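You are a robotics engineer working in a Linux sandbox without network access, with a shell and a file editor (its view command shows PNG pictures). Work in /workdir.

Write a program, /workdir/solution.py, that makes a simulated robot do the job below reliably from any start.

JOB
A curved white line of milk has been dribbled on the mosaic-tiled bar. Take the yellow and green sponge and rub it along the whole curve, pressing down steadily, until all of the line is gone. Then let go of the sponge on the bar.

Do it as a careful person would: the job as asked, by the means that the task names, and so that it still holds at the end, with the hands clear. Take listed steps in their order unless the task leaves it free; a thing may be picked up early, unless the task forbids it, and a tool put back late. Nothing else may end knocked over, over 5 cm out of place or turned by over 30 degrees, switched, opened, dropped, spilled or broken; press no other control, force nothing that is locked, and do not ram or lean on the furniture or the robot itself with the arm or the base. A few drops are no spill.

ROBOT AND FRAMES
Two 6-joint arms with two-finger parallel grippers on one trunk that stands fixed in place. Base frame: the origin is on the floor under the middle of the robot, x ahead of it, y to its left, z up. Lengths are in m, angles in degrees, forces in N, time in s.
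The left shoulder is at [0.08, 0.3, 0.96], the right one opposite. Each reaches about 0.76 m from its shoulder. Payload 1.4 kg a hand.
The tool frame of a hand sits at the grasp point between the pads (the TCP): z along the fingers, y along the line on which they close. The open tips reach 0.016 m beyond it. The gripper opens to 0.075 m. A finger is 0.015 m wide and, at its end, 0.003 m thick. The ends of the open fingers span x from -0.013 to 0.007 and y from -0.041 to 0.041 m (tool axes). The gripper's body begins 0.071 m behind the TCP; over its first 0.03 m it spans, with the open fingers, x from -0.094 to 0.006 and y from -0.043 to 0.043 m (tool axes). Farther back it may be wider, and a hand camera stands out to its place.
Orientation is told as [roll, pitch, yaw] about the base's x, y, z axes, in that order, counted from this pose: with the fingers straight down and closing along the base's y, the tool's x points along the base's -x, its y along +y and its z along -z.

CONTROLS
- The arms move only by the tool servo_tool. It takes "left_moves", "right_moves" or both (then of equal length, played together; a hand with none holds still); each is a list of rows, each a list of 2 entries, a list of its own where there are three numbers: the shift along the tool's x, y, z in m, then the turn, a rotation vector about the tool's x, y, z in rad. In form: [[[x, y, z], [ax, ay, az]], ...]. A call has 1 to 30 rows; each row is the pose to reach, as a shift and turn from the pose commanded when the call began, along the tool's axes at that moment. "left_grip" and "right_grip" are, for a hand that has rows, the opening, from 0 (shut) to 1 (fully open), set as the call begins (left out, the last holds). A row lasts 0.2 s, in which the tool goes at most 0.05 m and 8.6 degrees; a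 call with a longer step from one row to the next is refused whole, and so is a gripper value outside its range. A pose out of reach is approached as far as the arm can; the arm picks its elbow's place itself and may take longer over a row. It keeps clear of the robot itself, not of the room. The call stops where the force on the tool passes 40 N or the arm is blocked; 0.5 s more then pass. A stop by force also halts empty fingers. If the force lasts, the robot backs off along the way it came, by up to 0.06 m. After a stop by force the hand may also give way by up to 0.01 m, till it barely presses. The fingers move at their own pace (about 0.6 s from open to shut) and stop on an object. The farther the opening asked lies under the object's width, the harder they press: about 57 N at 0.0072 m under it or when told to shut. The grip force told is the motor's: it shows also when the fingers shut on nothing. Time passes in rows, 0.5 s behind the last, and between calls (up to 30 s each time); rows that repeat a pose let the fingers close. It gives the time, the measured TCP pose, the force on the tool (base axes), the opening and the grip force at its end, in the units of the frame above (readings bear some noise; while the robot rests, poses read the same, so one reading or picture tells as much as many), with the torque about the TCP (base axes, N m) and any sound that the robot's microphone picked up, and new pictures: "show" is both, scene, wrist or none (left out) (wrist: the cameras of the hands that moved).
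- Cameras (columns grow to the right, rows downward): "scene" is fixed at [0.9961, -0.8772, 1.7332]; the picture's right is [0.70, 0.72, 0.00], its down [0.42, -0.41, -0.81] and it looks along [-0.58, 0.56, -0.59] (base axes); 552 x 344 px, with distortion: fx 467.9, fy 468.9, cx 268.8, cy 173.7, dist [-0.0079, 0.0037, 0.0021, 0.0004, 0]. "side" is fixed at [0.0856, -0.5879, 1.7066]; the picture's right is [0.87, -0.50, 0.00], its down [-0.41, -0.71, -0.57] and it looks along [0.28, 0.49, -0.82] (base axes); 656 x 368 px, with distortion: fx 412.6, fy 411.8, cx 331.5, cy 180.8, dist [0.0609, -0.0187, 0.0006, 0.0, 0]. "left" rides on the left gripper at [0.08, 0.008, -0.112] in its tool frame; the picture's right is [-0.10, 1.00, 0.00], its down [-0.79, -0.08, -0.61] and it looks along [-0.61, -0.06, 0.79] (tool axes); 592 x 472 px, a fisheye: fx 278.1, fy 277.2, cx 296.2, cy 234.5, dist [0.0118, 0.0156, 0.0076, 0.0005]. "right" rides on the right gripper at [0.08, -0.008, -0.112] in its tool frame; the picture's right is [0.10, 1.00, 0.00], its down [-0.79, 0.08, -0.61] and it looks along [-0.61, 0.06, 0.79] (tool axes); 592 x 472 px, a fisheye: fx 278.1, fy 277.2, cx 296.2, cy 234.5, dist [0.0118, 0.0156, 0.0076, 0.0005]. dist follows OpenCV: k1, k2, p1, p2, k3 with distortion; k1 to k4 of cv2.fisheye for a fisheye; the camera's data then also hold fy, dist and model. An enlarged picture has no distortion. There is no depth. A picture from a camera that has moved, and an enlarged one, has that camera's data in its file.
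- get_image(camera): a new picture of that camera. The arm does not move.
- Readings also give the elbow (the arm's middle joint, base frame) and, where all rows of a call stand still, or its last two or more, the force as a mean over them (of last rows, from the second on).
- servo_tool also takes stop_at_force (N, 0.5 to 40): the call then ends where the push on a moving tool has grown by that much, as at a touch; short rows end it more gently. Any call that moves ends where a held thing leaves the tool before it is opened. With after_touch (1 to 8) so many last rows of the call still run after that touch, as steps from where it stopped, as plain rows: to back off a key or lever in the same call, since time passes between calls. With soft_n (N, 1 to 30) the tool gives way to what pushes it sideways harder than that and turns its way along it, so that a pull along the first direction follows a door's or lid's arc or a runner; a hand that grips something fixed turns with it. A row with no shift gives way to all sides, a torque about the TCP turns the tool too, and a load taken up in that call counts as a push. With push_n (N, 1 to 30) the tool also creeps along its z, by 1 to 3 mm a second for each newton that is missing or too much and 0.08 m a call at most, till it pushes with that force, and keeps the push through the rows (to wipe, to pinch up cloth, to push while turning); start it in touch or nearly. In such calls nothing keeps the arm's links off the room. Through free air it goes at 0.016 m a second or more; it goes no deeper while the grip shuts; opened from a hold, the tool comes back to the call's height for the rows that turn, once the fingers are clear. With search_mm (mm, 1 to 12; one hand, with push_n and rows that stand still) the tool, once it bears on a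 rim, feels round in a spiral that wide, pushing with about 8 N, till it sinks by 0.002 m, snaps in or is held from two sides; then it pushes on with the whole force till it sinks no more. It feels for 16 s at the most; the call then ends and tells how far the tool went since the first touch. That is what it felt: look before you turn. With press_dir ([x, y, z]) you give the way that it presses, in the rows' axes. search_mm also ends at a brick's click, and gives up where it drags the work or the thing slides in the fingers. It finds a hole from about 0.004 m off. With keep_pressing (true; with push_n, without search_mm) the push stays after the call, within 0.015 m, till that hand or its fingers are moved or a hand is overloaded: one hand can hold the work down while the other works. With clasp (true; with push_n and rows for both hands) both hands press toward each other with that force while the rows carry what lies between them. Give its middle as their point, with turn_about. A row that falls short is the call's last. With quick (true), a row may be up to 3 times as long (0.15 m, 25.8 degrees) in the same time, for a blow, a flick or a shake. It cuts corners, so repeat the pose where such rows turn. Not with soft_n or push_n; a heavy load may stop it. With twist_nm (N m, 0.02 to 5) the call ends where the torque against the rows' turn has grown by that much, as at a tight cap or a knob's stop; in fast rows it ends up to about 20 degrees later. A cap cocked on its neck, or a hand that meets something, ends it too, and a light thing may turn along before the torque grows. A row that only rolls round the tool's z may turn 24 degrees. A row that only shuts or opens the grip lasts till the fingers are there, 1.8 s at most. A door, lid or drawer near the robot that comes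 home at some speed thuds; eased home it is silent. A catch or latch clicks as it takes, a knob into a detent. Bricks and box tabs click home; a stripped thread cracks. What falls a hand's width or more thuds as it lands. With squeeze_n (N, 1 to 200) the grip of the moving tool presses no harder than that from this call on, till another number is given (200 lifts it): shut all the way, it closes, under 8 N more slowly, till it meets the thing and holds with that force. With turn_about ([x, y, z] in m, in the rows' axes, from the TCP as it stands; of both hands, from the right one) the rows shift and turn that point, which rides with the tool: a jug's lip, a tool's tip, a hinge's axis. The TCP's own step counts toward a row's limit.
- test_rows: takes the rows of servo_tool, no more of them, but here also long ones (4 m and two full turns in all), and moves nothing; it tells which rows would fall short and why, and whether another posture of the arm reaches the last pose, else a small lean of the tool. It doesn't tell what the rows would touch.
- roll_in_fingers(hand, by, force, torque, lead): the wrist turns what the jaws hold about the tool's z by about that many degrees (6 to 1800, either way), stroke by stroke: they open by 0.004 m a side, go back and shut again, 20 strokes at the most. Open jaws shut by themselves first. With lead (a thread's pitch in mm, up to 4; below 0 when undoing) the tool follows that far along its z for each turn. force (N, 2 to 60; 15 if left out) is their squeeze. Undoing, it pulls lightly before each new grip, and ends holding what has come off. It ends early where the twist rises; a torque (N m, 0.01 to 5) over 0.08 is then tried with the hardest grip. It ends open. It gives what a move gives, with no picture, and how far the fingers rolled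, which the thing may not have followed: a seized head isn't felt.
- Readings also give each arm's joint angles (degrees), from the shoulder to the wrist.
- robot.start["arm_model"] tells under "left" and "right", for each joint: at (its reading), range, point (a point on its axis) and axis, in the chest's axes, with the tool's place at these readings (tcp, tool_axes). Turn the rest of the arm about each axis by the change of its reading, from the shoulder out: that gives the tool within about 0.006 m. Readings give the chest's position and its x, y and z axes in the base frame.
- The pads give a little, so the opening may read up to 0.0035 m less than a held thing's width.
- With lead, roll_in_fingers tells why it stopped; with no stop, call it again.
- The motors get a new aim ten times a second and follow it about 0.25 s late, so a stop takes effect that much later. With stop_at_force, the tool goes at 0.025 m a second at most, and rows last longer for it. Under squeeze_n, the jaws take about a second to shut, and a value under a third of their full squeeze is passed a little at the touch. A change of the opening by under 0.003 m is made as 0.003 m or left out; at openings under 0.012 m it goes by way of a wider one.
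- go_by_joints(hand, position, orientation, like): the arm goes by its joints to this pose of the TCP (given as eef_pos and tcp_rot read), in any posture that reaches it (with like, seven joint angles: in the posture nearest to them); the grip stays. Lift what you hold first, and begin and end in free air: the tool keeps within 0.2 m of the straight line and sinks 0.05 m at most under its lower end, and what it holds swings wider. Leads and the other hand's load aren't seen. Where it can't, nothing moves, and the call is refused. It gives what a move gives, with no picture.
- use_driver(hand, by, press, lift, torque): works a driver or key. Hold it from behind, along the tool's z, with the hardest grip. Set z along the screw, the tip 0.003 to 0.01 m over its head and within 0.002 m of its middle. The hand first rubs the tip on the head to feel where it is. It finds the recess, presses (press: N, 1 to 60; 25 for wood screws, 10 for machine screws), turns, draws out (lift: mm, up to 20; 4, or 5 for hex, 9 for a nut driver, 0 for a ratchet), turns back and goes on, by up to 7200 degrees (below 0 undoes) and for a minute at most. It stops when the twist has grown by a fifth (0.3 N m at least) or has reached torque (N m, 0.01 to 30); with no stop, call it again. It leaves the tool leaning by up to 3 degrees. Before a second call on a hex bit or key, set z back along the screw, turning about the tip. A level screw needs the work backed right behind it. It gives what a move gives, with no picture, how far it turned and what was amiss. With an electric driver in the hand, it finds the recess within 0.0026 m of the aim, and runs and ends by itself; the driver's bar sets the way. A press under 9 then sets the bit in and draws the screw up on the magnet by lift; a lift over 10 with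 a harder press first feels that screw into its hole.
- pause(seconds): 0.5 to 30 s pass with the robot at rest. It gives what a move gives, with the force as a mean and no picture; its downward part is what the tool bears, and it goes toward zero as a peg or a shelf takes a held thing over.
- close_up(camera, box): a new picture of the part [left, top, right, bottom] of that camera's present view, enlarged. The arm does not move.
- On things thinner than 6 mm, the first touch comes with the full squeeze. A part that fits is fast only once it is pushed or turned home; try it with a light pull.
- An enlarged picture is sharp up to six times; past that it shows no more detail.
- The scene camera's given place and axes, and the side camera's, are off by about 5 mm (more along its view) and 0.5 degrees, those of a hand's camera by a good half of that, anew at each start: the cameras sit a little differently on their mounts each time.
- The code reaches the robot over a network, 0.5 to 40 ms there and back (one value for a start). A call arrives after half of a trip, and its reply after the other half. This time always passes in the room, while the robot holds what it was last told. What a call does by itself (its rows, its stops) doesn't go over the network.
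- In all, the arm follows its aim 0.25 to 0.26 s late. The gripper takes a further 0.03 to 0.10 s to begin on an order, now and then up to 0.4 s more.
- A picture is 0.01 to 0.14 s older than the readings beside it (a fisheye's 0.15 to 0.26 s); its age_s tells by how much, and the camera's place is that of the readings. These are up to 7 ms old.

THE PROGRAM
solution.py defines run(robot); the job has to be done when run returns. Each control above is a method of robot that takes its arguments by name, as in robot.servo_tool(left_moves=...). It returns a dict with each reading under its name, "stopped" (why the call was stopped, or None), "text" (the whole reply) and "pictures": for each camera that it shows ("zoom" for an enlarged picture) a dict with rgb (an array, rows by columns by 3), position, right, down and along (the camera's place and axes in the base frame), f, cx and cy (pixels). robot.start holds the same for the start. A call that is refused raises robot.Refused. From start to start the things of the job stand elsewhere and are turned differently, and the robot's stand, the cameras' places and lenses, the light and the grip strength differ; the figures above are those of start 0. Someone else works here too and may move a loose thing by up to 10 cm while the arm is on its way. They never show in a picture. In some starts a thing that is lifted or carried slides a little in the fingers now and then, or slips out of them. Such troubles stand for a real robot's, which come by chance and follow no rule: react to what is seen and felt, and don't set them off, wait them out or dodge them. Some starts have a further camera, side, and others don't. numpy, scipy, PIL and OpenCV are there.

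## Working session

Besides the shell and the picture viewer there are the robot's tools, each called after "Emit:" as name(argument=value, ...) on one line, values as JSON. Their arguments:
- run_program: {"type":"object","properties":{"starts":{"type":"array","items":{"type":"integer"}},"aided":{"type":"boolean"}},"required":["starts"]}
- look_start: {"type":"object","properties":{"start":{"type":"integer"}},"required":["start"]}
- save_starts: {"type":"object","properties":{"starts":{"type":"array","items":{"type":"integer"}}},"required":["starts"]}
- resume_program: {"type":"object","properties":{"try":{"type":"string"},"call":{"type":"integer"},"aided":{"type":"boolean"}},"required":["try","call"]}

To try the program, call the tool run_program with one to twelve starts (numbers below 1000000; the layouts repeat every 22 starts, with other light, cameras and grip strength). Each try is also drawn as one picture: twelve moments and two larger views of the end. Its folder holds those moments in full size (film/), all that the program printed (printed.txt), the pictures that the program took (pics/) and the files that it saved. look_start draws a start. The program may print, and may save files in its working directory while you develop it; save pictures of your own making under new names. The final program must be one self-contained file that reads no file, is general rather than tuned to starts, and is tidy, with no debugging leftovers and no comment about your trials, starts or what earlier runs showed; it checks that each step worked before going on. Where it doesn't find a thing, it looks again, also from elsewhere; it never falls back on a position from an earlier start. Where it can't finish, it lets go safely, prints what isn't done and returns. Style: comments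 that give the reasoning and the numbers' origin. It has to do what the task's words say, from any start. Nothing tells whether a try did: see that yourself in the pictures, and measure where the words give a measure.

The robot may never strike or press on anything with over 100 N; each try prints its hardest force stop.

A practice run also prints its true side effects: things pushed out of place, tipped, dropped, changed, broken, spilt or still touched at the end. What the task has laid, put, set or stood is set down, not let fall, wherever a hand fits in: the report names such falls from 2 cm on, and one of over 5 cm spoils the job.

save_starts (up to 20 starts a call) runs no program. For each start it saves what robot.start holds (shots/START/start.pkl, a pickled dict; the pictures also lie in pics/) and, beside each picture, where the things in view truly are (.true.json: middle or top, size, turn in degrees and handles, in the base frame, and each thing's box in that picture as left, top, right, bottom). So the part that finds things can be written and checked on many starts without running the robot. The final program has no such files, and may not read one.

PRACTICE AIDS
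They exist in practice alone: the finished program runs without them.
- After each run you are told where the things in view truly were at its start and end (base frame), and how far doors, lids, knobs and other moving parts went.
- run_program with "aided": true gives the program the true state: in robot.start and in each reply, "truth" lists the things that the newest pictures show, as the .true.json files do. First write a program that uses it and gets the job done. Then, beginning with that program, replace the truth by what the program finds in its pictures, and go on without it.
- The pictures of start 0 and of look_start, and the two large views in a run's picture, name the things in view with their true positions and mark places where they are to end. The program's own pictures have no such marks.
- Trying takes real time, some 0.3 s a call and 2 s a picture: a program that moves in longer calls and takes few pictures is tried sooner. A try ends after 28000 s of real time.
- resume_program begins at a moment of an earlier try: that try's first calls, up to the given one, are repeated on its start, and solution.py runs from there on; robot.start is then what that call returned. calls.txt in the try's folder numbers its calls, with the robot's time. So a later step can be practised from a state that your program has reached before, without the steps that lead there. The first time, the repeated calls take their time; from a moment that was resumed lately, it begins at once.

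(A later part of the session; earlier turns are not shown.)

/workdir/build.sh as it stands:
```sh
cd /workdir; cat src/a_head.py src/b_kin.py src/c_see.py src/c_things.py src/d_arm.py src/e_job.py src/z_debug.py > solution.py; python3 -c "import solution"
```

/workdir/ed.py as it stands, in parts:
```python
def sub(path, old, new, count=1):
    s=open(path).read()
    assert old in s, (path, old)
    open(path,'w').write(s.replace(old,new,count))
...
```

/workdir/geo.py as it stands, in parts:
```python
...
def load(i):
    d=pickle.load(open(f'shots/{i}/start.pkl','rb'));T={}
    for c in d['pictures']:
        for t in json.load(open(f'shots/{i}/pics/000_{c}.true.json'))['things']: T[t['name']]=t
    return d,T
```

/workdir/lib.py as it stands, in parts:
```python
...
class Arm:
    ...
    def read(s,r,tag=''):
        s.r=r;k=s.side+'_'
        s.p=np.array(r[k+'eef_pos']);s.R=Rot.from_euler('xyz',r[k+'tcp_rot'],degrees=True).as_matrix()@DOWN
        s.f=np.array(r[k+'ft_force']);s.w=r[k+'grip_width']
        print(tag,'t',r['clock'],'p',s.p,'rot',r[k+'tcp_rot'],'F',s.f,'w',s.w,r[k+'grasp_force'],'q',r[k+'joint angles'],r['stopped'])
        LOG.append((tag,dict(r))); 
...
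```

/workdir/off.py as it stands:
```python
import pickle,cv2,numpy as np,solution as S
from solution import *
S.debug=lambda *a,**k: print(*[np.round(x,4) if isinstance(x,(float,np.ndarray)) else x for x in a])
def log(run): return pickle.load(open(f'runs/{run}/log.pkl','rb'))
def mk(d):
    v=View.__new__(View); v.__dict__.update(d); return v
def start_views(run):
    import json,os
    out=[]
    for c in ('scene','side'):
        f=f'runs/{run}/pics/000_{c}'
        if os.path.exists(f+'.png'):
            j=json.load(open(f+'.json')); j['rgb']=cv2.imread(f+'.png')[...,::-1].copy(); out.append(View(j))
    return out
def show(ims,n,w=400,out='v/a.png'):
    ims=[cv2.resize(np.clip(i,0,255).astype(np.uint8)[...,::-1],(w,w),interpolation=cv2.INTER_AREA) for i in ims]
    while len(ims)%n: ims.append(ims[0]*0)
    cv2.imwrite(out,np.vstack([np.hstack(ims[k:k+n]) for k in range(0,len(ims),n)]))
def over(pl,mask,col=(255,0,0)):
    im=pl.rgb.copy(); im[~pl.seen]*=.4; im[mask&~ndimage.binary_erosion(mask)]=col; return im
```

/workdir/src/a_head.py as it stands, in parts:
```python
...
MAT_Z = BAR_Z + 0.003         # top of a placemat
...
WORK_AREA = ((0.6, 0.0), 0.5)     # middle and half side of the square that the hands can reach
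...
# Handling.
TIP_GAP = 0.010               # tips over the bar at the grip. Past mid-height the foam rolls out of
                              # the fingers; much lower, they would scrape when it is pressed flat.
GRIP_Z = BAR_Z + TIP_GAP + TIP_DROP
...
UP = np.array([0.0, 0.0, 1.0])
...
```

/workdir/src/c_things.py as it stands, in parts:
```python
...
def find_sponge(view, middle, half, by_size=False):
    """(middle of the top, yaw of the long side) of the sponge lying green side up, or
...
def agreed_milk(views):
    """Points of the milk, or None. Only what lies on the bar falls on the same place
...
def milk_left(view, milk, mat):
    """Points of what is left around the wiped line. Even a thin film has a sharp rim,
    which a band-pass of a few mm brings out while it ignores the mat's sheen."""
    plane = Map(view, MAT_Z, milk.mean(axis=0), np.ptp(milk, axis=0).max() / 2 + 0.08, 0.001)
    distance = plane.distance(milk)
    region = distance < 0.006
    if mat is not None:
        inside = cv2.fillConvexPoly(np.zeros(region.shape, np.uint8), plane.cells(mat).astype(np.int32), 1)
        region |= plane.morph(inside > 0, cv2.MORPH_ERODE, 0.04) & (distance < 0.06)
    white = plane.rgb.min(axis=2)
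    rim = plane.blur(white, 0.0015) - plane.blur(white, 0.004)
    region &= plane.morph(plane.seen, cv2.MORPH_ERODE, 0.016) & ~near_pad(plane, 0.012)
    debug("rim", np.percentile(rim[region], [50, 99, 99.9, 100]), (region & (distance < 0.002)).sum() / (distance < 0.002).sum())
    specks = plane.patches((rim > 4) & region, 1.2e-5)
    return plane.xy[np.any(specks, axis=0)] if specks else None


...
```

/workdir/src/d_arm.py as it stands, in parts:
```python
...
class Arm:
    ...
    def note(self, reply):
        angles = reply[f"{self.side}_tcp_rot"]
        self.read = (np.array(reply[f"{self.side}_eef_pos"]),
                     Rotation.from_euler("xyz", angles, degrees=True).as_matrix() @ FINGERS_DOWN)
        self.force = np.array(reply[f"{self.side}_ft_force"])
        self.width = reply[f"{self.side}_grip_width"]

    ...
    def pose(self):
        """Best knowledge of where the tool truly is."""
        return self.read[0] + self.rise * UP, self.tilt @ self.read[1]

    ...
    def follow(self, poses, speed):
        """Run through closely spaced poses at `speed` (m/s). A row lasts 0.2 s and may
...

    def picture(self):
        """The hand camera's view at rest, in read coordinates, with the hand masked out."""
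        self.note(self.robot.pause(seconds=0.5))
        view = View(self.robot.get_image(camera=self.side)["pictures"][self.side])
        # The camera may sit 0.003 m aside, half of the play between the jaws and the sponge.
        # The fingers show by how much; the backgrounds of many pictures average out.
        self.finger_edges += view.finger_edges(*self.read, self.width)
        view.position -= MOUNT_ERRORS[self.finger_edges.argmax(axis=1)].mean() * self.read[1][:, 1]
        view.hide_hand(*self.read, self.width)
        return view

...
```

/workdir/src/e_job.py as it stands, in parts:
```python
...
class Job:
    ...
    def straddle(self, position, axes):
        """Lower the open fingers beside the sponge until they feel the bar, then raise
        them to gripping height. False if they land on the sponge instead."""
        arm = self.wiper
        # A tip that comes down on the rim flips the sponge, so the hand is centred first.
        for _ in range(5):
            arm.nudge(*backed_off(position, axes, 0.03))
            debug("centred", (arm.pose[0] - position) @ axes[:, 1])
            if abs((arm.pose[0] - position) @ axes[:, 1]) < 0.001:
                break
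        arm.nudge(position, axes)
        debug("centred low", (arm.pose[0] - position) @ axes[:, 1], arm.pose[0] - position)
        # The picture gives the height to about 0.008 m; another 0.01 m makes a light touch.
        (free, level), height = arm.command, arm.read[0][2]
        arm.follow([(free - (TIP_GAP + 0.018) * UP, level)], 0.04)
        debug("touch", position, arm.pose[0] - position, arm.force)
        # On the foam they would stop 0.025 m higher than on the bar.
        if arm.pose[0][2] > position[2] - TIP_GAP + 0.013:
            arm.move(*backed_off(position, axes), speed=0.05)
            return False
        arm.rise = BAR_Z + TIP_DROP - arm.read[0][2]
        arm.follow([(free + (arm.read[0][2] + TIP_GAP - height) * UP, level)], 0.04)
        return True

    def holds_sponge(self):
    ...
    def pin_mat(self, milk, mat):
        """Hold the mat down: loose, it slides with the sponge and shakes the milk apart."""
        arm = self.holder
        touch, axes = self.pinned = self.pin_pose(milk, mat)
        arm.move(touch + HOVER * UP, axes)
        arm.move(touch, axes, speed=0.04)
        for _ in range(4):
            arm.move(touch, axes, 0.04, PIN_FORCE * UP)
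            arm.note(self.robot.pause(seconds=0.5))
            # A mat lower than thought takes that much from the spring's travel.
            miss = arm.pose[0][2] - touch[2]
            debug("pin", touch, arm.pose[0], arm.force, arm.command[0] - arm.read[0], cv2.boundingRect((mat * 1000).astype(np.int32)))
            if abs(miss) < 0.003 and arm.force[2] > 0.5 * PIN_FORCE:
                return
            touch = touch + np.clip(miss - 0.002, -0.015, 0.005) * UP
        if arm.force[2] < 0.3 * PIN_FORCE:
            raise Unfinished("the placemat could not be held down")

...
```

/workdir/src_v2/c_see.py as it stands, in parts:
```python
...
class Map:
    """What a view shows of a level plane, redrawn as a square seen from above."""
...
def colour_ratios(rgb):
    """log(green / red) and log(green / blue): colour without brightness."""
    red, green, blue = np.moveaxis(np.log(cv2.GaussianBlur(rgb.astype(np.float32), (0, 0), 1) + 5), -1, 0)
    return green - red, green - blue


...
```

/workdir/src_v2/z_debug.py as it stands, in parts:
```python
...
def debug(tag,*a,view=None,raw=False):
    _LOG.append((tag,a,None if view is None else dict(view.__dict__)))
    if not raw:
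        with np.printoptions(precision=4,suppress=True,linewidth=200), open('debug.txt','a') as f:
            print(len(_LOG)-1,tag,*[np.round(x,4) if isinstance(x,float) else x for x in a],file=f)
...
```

View /workdir/v/a.png

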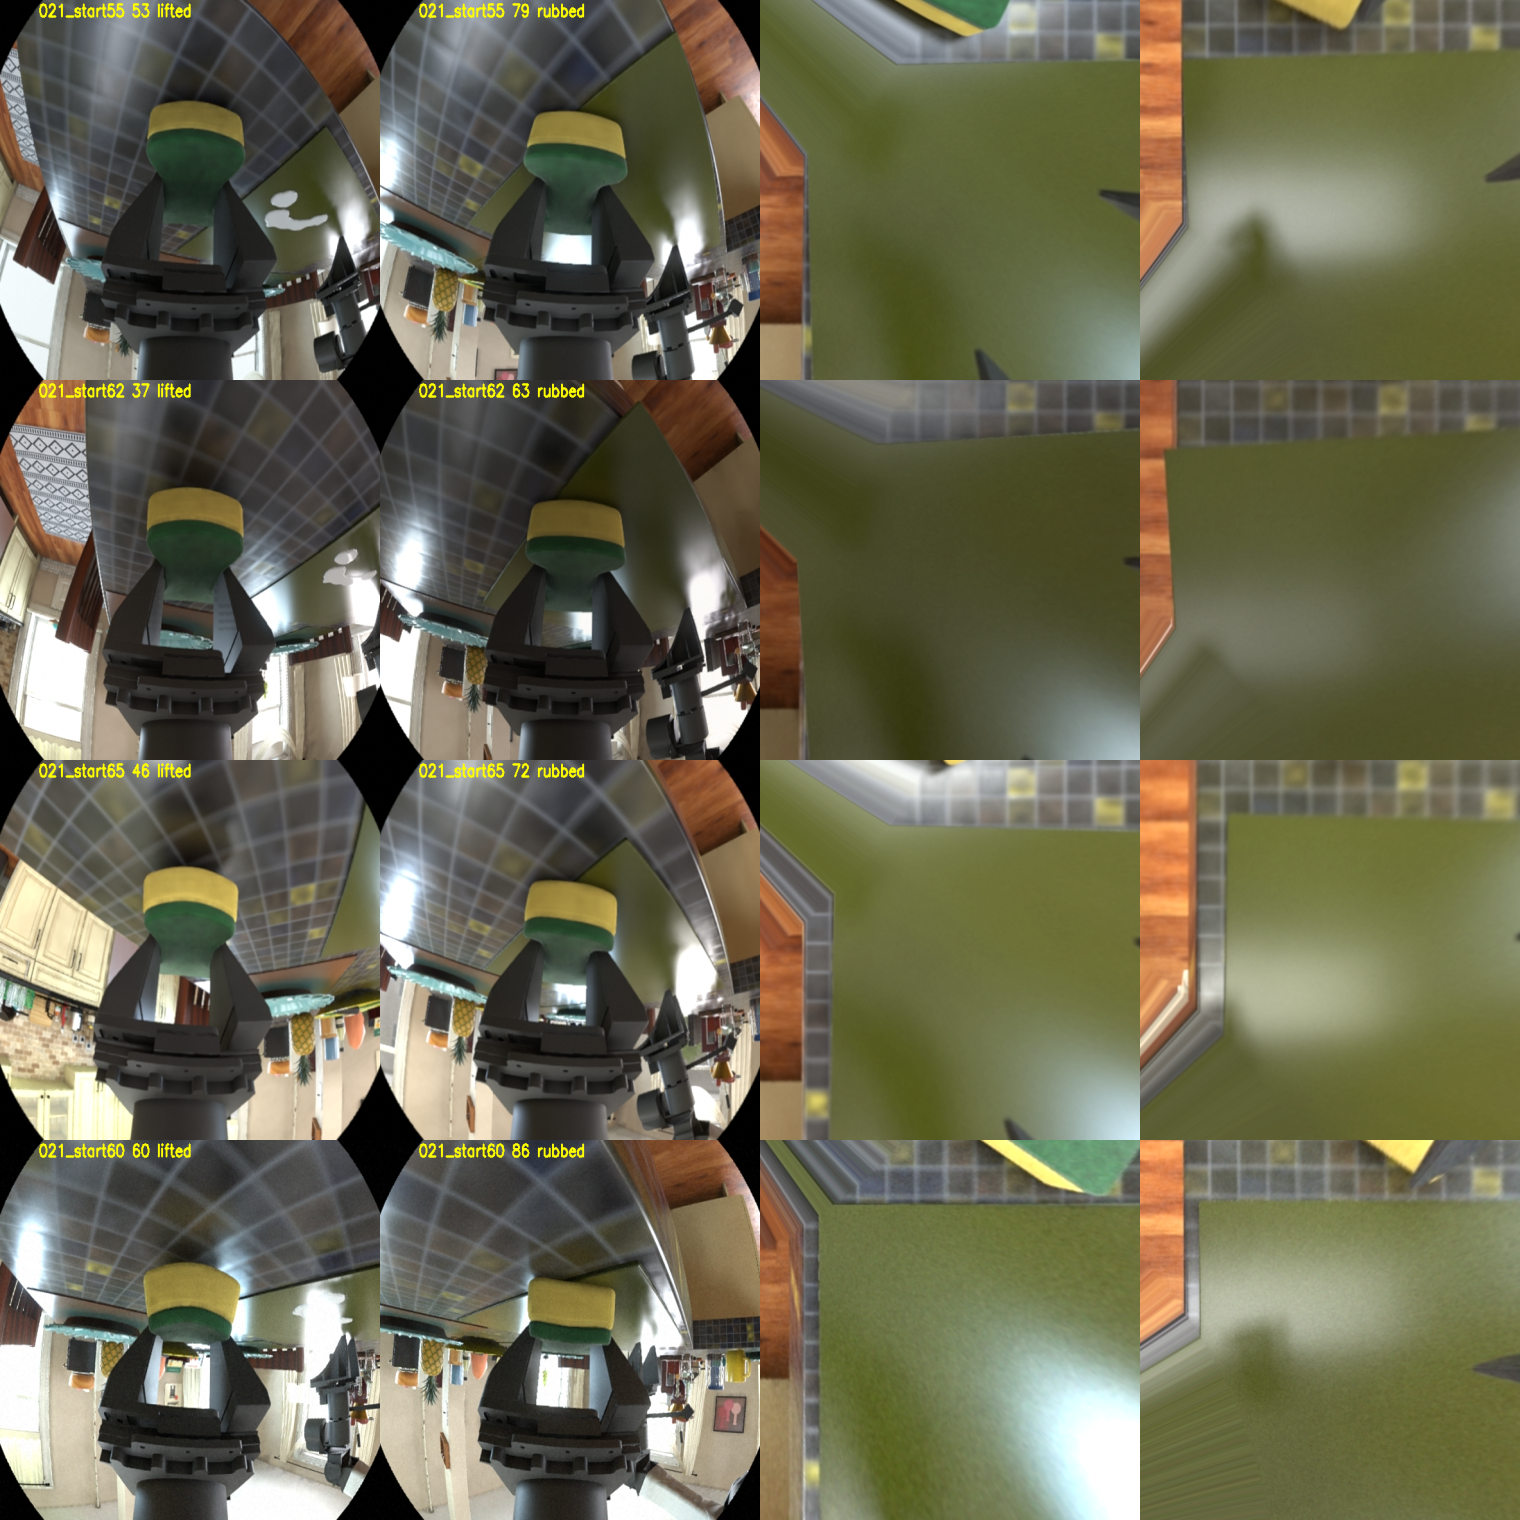

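```bash
cd /workdir && python3 - <<'EOF'
from ed import *
sub('src/a_head.py','TIP_GAP = 0.010 ','TIP_GAP = 0.012 ')
sub('src/c_things.py','(rim > 4)','(rim > 6)')
sub('src/d_arm.py','''    def picture(self):
        """The hand camera's view at rest, in read coordinates, with the hand masked out."""
        self.note(self.robot.pause(seconds=0.5))
''','''    def settle(self):
        """The soft joints creep a few mm after a call; this reads them at rest."""
        self.note(self.robot.pause(seconds=0.5))

    def picture(self):
        """The hand camera's view at rest, in read coordinates, with the hand masked out."""
        self.settle()
''')
sub('src/e_job.py','arm.note(self.robot.pause(seconds=0.5))','arm.settle()')
sub('src/e_job.py','''        arm.follow([(free - (TIP_GAP + 0.018) * UP, level)], 0.04)
''','''        arm.follow([(free - (TIP_GAP + 0.018) * UP, level)], 0.04)
        arm.settle()
''')
sub('src/e_job.py','''        arm.follow([(free + (arm.read[0][2] + TIP_GAP - height) * UP, level)], 0.04)
        return True
''','''        # From where the hand hung free, and then by what the joints' friction has held back.
        goal = free + (arm.read[0][2] + TIP_GAP - height) * UP
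        for _ in range(4):
            arm.follow([(goal, level)], 0.04)
            arm.settle()
            debug("gap", GRIP_Z - arm.pose[0][2])
            if abs(GRIP_Z - arm.pose[0][2]) < 0.002:
                break
            goal = goal + 0.8 * (GRIP_Z - arm.pose[0][2]) * UP
        return True
''')
EOF
sh build.sh; cat > t19.py <<'EOF'
from off import *
import glob,json,os
S.debug=lambda *a,**k:None
print('no side:',[s for s in range(40) if 'side' not in pickle.load(open(f'shots/{s}/start.pkl','rb'))['pictures']])
for run in sorted(glob.glob('runs/019*')+glob.glob('runs/021*')):
    st=int(run.split('start')[1]); L=log(run[5:])
    f=glob.glob(f'shots/{st%22}/pics/*.true.json')
    tr=None
    for x in f:
        j=json.load(open(x)); j=j if isinstance(j,list) else j.get('things',j)
        for t in (j if isinstance(j,list) else [dict(name=k,**v) for k,v in j.items()]):
            if 'sponge' in t['name']: tr=np.array(t['middle'])
    h=[a[0][0] for t,a,v in L if t=='hover']
    ov=[mk(v) for t,a,v in L if t=='look'][:2]; sv=start_views(run[5:])
    full=agreed_milk(ov+sv); no=agreed_milk(ov+sv[:1]); only=agreed_milk(ov)
    d=lambda m: None if m is None else ((m.mean(0)-full.mean(0))*1000).round().tolist()+(np.ptp(m,axis=0)*1000).round().tolist()
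    print(st,len(sv),((h[0]-tr)[:2]*1000).round() if h and tr is not None else None,'noside',d(no),'hands',d(only),[find_sponge(v,*WORK_AREA) is not None for v in ov+sv])
EOF
python3 t19.py
```

```text
no side: []Traceback (most recent call last):
  File "/workdir/t19.py", line 12, in <module>
    if 'sponge' in t['name']: tr=np.array(t['middle'])
                                          ~^^^^^^^^^^
KeyError: 'middle'
```

```bash
cd /workdir && head -c 700 shots/0/pics/*scene.true.json; echo; sed -i "s/tr=np.array(t\['middle'\])/tr=np.array([v for k,v in t.items() if isinstance(v,list) and len(v)==3][0])/" t19.py && python3 t19.py
```

```text
{"time_s": 0.0, "things": [{"name": "sponge", "centre": [0.49, -0.244, 0.929], "corners": [[0.534, -0.275, 0.916], [0.502, -0.191, 0.93], [0.446, -0.213, 0.916], [0.478, -0.297, 0.916]], "top_z": 0.945, "box": [289, 226, 327, 267]}, {"name": "placemat", "centre": [0.495, 0.107, 0.914], "size": [0.445, 0.32, 0.003], "yaw": -90.0, "tilt": 0, "foot_top_z": [0.913, 0.916], "box": [297, 139, 480, 259]}, {"name": "mug", "centre": [0.129, 0.607, 0.961], "size": [0.117, 0.084, 0.095], "yaw": -130.0, "tilt": 0, "foot_top_z": [0.913, 1.008], "box": [370, 66, 389, 97]}]}
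no side: []
44 2 [-4.  3.] noside [2.0, -0.0, 90.0, 158.0] hands [4.0, 1.0, 84.0, 158.0] [True, True, True, True]
45 2 [-2. -1.] noside [0.0, 0.0, 82.0, 164.0] hands [-1.0, -4.0, 80.0, 156.0] [True, True, True, True]
46 2 [5. 4.] noside [1.0, 0.0, 92.0, 164.0] hands [6.0, 0.0, 80.0, 164.0] [True, True, True, True]
47 2 [3. 3.] noside [-1.0, 1.0, 88.0, 152.0] hands [3.0, 2.0, 78.0, 152.0] [True, True, True, True]
48 2 [1. 0.] noside [-1.0, -0.0, 78.0, 154.0] hands [1.0, 1.0, 78.0, 150.0] [True, True, True, True]
49 2 [-3. -4.] noside [0.0, 0.0, 88.0, 160.0] hands [2.0, -0.0, 84.0, 160.0] [True, True, True, True]
50 2 None noside [4.0, -4.0, 82.0, 156.0] hands [4.0, -6.0, 82.0, 152.0] [True, True, True, True]
51 2 [ 6. -1.] noside [4.0, -1.0, 88.0, 160.0] hands [6.0, 3.0, 82.0, 156.0] [True, True, True, True]
52 2 [8. 0.] noside [0.0, 1.0, 100.0, 152.0] hands [5.0, 0.0, 90.0, 152.0] [True, True, True, True]
53 2 [9. 2.] noside [3.0, 3.0, 82.0, 168.0] hands [3.0, 2.0, 82.0, 166.0] [True, True, True, True]
54 2 [7. 4.] noside [1.0, -2.0, 96.0, 152.0] hands [9.0, -2.0, 80.0, 152.0] [True, True, True, True]
50 2 [-5. -2.] noside [4.0, -4.0, 84.0, 156.0] hands [5.0, -6.0, 84.0, 152.0] [True, True, True, True]
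55 2 [ 1. -2.] noside [0.0, 0.0, 86.0, 160.0] hands [4.0, -3.0, 78.0, 150.0] [True, True, True, True]
56 2 [-2. -3.] noside [1.0, -0.0, 82.0, 164.0] hands [0.0, -2.0, 82.0, 162.0] [True, True, True, True]
57 2 [8. 1.] noside [0.0, 0.0, 94.0, 158.0] hands [6.0, -1.0, 80.0, 154.0] [True, True, True, True]
58 2 [ 8. -7.] noside [3.0, -2.0, 92.0, 160.0] hands [7.0, 0.0, 84.0, 160.0] [True, True, True, True]
59 2 [10.  4.] noside [2.0, 1.0, 92.0, 174.0] hands [3.0, 3.0, 88.0, 154.0] [True, True, True, True]
60 2 [5. 0.] noside [4.0, -5.0, 86.0, 158.0] hands [6.0, -5.0, 82.0, 158.0] [True, True, True, True]
61 2 [ 3. -0.] noside [2.0, 1.0, 96.0, 154.0] hands [11.0, 1.0, 80.0, 154.0] [True, True, True, True]
62 2 [ 0. -1.] noside [0.0, 0.0, 94.0, 154.0] hands [6.0, 0.0, 82.0, 152.0] [True, True, True, True]
63 2 [ 3. -0.] noside [-0.0, 5.0, 84.0, 158.0] hands [1.0, 2.0, 84.0, 152.0] [True, True, True, True]
64 2 [4. 1.] noside [1.0, 0.0, 88.0, 154.0] hands [5.0, 0.0, 80.0, 152.0] [True, True, True, True]
65 2 [-4.  5.] noside [-0.0, -1.0, 88.0, 154.0] hands [-0.0, -1.0, 88.0, 154.0] [True, True, True, False]
```

```bash
cd /workdir && cat > t20.py <<'EOF'
from off import *
import glob
S.debug=lambda *a,**k:None
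rows=[]
for run in sorted(glob.glob('runs/01[479]*')+glob.glob('runs/021*')):
    L=log(run[5:]); last=None; out=[]; mat=None
    for t,a,v in L:
        if t=='look': last=v
        if t=='milk' and a[0]=='right':
            pl=Map(mk(last),MAT_Z,a[1]+[.07,0],.03,.001); r,b=colour_ratios(pl.rgb); mat=np.round([np.median(r),np.median(b)],2)
        if t=='hover':
            vw=mk(last); pl=Map(vw,a[0][0][2],a[0][0],.022,.001); r,b=colour_ratios(pl.rgb)
            out.append(np.round([np.percentile(r,10),np.percentile(b,10)],2).tolist())
    print(run[5:],'mat',mat,'pad',[[round(x,2) for x in o] for o in (out[:1]+out[-1:])])
EOF
python3 t20.py
```

```text
014_start1 mat [0.04 0.52] pad [[0.24, 0.15], [0.23, 0.16]]
014_start13 mat [-0.02  0.6 ] pad [[0.2, 0.22], [0.17, 0.17]]
014_start16 mat [0.1  0.22] pad [[0.26, 0.19], [0.24, 0.16]]
014_start9 mat [0.06 0.23] pad [[0.22, 0.19], [0.21, 0.18]]
017_start1 mat [0.05 0.53] pad [[0.25, 0.16], [0.23, 0.16]]
017_start13 mat [-0.02  0.6 ] pad [[0.23, 0.24], [0.24, 0.25]]
017_start16 mat [0.1  0.22] pad [[0.28, 0.21], [0.24, 0.18]]
019_start44 mat [0.05 0.55] pad [[0.44, 0.32], [0.41, 0.29]]
019_start45 mat [-0.   0.6] pad [[0.21, 0.21], [0.18, 0.23]]
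019_start46 mat [0.04 0.44] pad [[0.29, 0.25], [0.28, 0.24]]
019_start47 mat [-0.09  0.66] pad [[0.28, 0.4], [0.28, 0.4]]
019_start48 mat [0.06 0.62] pad [[0.38, 0.28], [0.38, 0.28]]
019_start49 mat [0.06 0.5 ] pad [[0.29, 0.26], [0.29, 0.26]]
019_start50 mat None pad []
019_start51 mat [0.03 0.54] pad [[0.34, 0.28], [0.34, 0.29]]
019_start52 mat [0.06 0.54] pad [[0.38, 0.28], [0.38, 0.28]]
019_start53 mat [0.13 0.14] pad [[0.31, 0.16], [0.26, 0.12]]
019_start54 mat [0.09 0.58] pad [[0.31, 0.21], [0.33, 0.23]]
021_start50 mat [-0.    0.71] pad [[0.37, 0.37], [0.37, 0.37]]
021_start55 mat [0.07 0.59] pad [[0.45, 0.33], [0.42, 0.3]]
021_start56 mat [-0.03  0.59] pad [[0.24, 0.26], [0.22, 0.24]]
021_start57 mat [0.02 0.65] pad [[0.26, 0.24], [0.27, 0.25]]
021_start58 mat [-0.    0.38] pad [[0.24, 0.27], [0.23, 0.26]]
021_start59 mat [0.02 0.69] pad [[0.24, 0.24], [0.27, 0.25]]
021_start60 mat [0.12 0.18] pad [[0.28, 0.2], [0.25, 0.16]]
021_start61 mat [-0.01  0.62] pad [[0.21, 0.25], [0.23, 0.27]]
021_start62 mat [0.01 0.6 ] pad [[0.34, 0.31], [0.33, 0.3]]
021_start63 mat [0.04 0.57] pad [[0.41, 0.32], [0.4, 0.32]]
021_start64 mat [0.05 0.53] pad [[0.43, 0.32], [0.43, 0.32]]
021_start65 mat [0.03 0.62] pad [[0.37, 0.31], [0.31, 0.27]]
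```

```bash
cd /workdir && ls && cat build.sh mk.sh && wc -l src/*.py && cat src/a_head.py src/b_kin.py
```

```text
build.sh
dump.py
e1.py
e2.py
e3.py
e4.py
e5.py
e6.py
ed.py
ends.py
geo.py
kin.py
lib.py
lib2.py
man.py
mk.sh
off.py
pics
runs
sheet.py
shots
solution.py
src
src_v1
src_v2
start0
sumr.py
t1.py
t10.py
t11.py
t12.py
t13.py
t14.py
t15.py
t16.py
t17.py
t18.py
t19.py
t2.py
t20.py
t3.py
t4.py
t5.py
t6.py
t7.py
t8.py
t9.py
tile.py
v
x1.py
x2.py
x3.py
x4.py
x5.py
cd /workdir; cat src/a_head.py src/b_kin.py src/c_see.py src/c_things.py src/d_arm.py src/e_job.py src/z_debug.py > solution.py; python3 -c "import solution"
# usage: sh mk.sh exp.py   -> solution.py = library + experiment
cd /workdir; cat src/a_head.py src/b_kin.py src/c_see.py src/c_things.py src/d_arm.py src/e_job.py $1 src/z_debug.py > solution.py; python3 -c "import solution"
   62 src/a_head.py
  102 src/b_kin.py
  201 src/c_see.py
  159 src/c_things.py
  145 src/d_arm.py
  414 src/e_job.py
   19 src/z_debug.py
 1102 total
"""Wipe a curved line of milk off the bar with the sponge, then put the sponge down.

The milk lies on a loose placemat, so one hand pins the mat while the other rubs.
The arms are soft and their readings are degrees off, so every hand picture is
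first levelled on the bar's tile grid, and the strokes allow for the arm's give.
"""
import copy
import re

import cv2
import numpy as np
from scipy import ndimage, optimize
from scipy.sparse import csgraph
from scipy.spatial.transform import Rotation, Slerp

# Sizes of the furniture and the things, in m. Their places are found anew each time.
BAR_Z = 0.913                 # top of the tiles
MAT_Z = BAR_Z + 0.003         # top of a placemat
TILE = 0.025                  # pitch of the mosaic
SPONGE = np.array([0.09, 0.06])
SPONGE_TOP = BAR_Z + 0.032
PAD = 0.008                   # the green scouring layer on top of the yellow foam
CORNER = 0.007                # radius of the sponge's corners
WORK_AREA = ((0.6, 0.0), 0.5)     # middle and half side of the square that the hands can reach

# The gripper and the arm's links, from the data sheet and robot.start["arm_model"].
TIP = 0.016                   # fingertips beyond the TCP
TIP_DROP = 0.017              # a leaning fingertip's lowest corner below the TCP
CAMERA = np.array([0.08, 0.0, -0.112])              # tool axes
MOUNT_ERRORS = np.arange(-0.012, 0.012, 0.0002)     # four times the camera mount's stated play
TURRET = {"left": np.array([0.06, 0.3, 0.96]), "right": np.array([0.06, -0.3, 0.96])}
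SHOULDER, UPPER_ARM, FOREARM, WRIST = 0.02, 0.264, 0.2523, 0.0738
WRIST_TO_TCP = np.array([0.0433, 0.0, 0.1666])      # tool axes
FOREARM_KINK = np.radians(13.8)                     # elbow reading of the straight arm
# Degrees: turret, shoulder, elbow bend, wrist pitch, wrist yaw, roll. They lie a few
# degrees inside the true ends, and keep the elbow from locking straight.
JOINT_LOW = np.radians([-140, -80, 14, -85, -80, -113])
JOINT_HIGH = np.radians([140, 110, 150, 85, 80, 113])
STIFFNESS = np.array([80, 80, 80, 10, 10, 10])      # N m / rad, from the give under load

# Handling.
TIP_GAP = 0.012               # tips over the bar at the grip. Past mid-height the foam rolls out of
                              # the fingers; much lower, they would scrape when it is pressed flat.
GRIP_Z = BAR_Z + TIP_GAP + TIP_DROP
HOVER = 0.052                 # above the grip: the tips pass 0.03 m over the sponge
CARRY = 0.018                 # low, so that a sponge that slips out has nowhere to fall
SQUEEZE = 12                  # N; beds the fingers in the foam without folding it
RUB_FORCE = 7.5               # N, a light hand's weight; the joints' friction takes up to 3 N of it
FRICTION = 0.7                # of the sponge on the bar or the mat
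SLIDE_FORCE = 4               # N; makes the fingertips dent the pad enough to turn the sponge
PIN_FORCE = 12                # N; well over the drag of the sponge on the mat
LEANS = np.radians([20, 25, 30, 35, 40, 45])        # past 45 the hand camera nears the bar
LANES = (0, 0, 0.012, -0.012, 0, 0)                 # m beside the line, one per stroke

UP = np.array([0.0, 0.0, 1.0])
FINGERS_DOWN = np.diag([-1.0, 1.0, -1.0])


class Unfinished(Exception):
    """The job cannot go on; the message says what is left undone."""


# ---------------------------------------------------------------- kinematics

def at(xy, z):
    return np.array([xy[0], xy[1], z])


def heading(angle):
    return np.array([np.cos(angle), np.sin(angle), 0.0])


def skew(angle):
    """An angle between two lines, which have no front and back: within a quarter turn."""
    return (angle + np.pi / 2) % np.pi - np.pi / 2


def turn(rotvec):
    return Rotation.from_rotvec(rotvec).as_matrix()


def attitude(yaw, lean):
    """Tool axes with the fingers leaning towards `yaw`; they still close level."""
    return turn(yaw * UP) @ turn([0, -lean, 0]) @ FINGERS_DOWN


def bearing(side, point):
    """Direction from an arm's turret to a point."""
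    return np.arctan2(point[1] - TURRET[side][1], point[0] - TURRET[side][0])


def forward(side, q):
    """TCP pose for joint angles (rad, in the order of JOINT_LOW)."""
    out = heading(q[0])
    angles = np.cumsum([q[1], q[2], q[3] + FOREARM_KINK])
    links = [np.sin(a) * out + np.cos(a) * UP for a in angles]
    wrist = TURRET[side] + SHOULDER * out + np.dot([UPPER_ARM, FOREARM, WRIST], links)
    axes = Rotation.from_euler("ZY", [q[0], angles[2]]) * Rotation.from_euler("XZ", [-q[4], q[5]])
    return wrist + axes.apply(WRIST_TO_TCP), axes.as_matrix()


def inverse(side, position, axes):
    """Joint angles (elbow up) for a TCP pose; beyond the arm's reach the elbow is straight."""
    wrist = position - axes @ WRIST_TO_TCP - TURRET[side]
    turret = np.arctan2(wrist[1], wrist[0])
    local = turn(-turret * UP) @ axes
    pitch = np.arctan2(local[0, 2], local[2, 2]) % (2 * np.pi)
    out = np.hypot(wrist[0], wrist[1]) - SHOULDER - WRIST * np.sin(pitch)
    up = wrist[2] - WRIST * np.cos(pitch)
    cosine = np.clip((out ** 2 + up ** 2 - UPPER_ARM ** 2 - FOREARM ** 2) / (2 * UPPER_ARM * FOREARM), -1, 1)
    bend = np.arccos(cosine)
    shoulder = np.arctan2(out, up) - np.arctan2(FOREARM * np.sin(bend), UPPER_ARM + FOREARM * cosine)
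    return np.array([turret, shoulder, bend, pitch - shoulder - bend - FOREARM_KINK,
                     np.arcsin(local[1, 2]), np.arctan2(local[1, 0], local[1, 1])])


def reachable(side, position, axes):
    q = inverse(side, position, axes)
    return bool(np.all(q >= JOINT_LOW) and np.all(q <= JOINT_HIGH))


def pulled_in(side, position, axes):
    """The position, drawn towards the turret as far as the arm's reach demands."""
    inward = -heading(bearing(side, position))
    for short in np.arange(0, 0.15, 0.003):
        if reachable(side, position + short * inward, axes):
            return position + short * inward
    return position


def loaded(side, position, axes, force, drop):
    """The command under which the soft joints come to rest at this pose while `force`
    acts on the tool, `drop` below the TCP. A command that merely lies deeper would
    also shove sideways, with half of the force."""
    q = inverse(side, position, axes)
    contact = axes.T @ (-drop * UP)
    moved = [forward(side, q + step) for step in 1e-5 * np.vstack([np.zeros(6), np.eye(6)])]
    points = np.array([p + a @ contact for p, a in moved])
    torques = (points[1:] - points[0]) / 1e-5 @ force
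    return forward(side, np.clip(q - torques / STIFFNESS, JOINT_LOW, JOINT_HIGH))


def route(side, start, goal):
    """Poses along the straight line between two poses. Yaw and lean change evenly,
    so a held thing stays level; stretches beyond the joints' ends are bridged in
    joint space, because the controller ends a call at the first row out of reach."""
    ends = [Rotation.from_matrix(axes @ FINGERS_DOWN).as_euler("xyz") for _, axes in (start, goal)]
    # The roll cannot pass the turret's side, so yaw is counted from the bearing.
    for angles, (position, _) in zip(ends, (start, goal)):
        away = bearing(side, position)
        angles[2] = away + (angles[2] - away + np.pi) % (2 * np.pi) - np.pi
    count = int(np.ceil(max(np.linalg.norm(goal[0] - start[0]) / 0.01,
                            np.abs(ends[1] - ends[0]).max() / 0.04, 1)))
    shares = np.linspace(0, 1, count + 1)
    poses = [(start[0] + s * (goal[0] - start[0]),
              Rotation.from_euler("xyz", ends[0] + s * (ends[1] - ends[0])).as_matrix() @ FINGERS_DOWN)
             for s in shares]
    known = [i for i, pose in enumerate(poses) if i in (0, count) or reachable(side, *pose)]
    joints = np.transpose([inverse(side, *poses[i]) for i in known])
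    for i in set(range(count)) - set(known):
        poses[i] = forward(side, [np.interp(i, known, angles) for angles in joints])
    return poses[1:]
```

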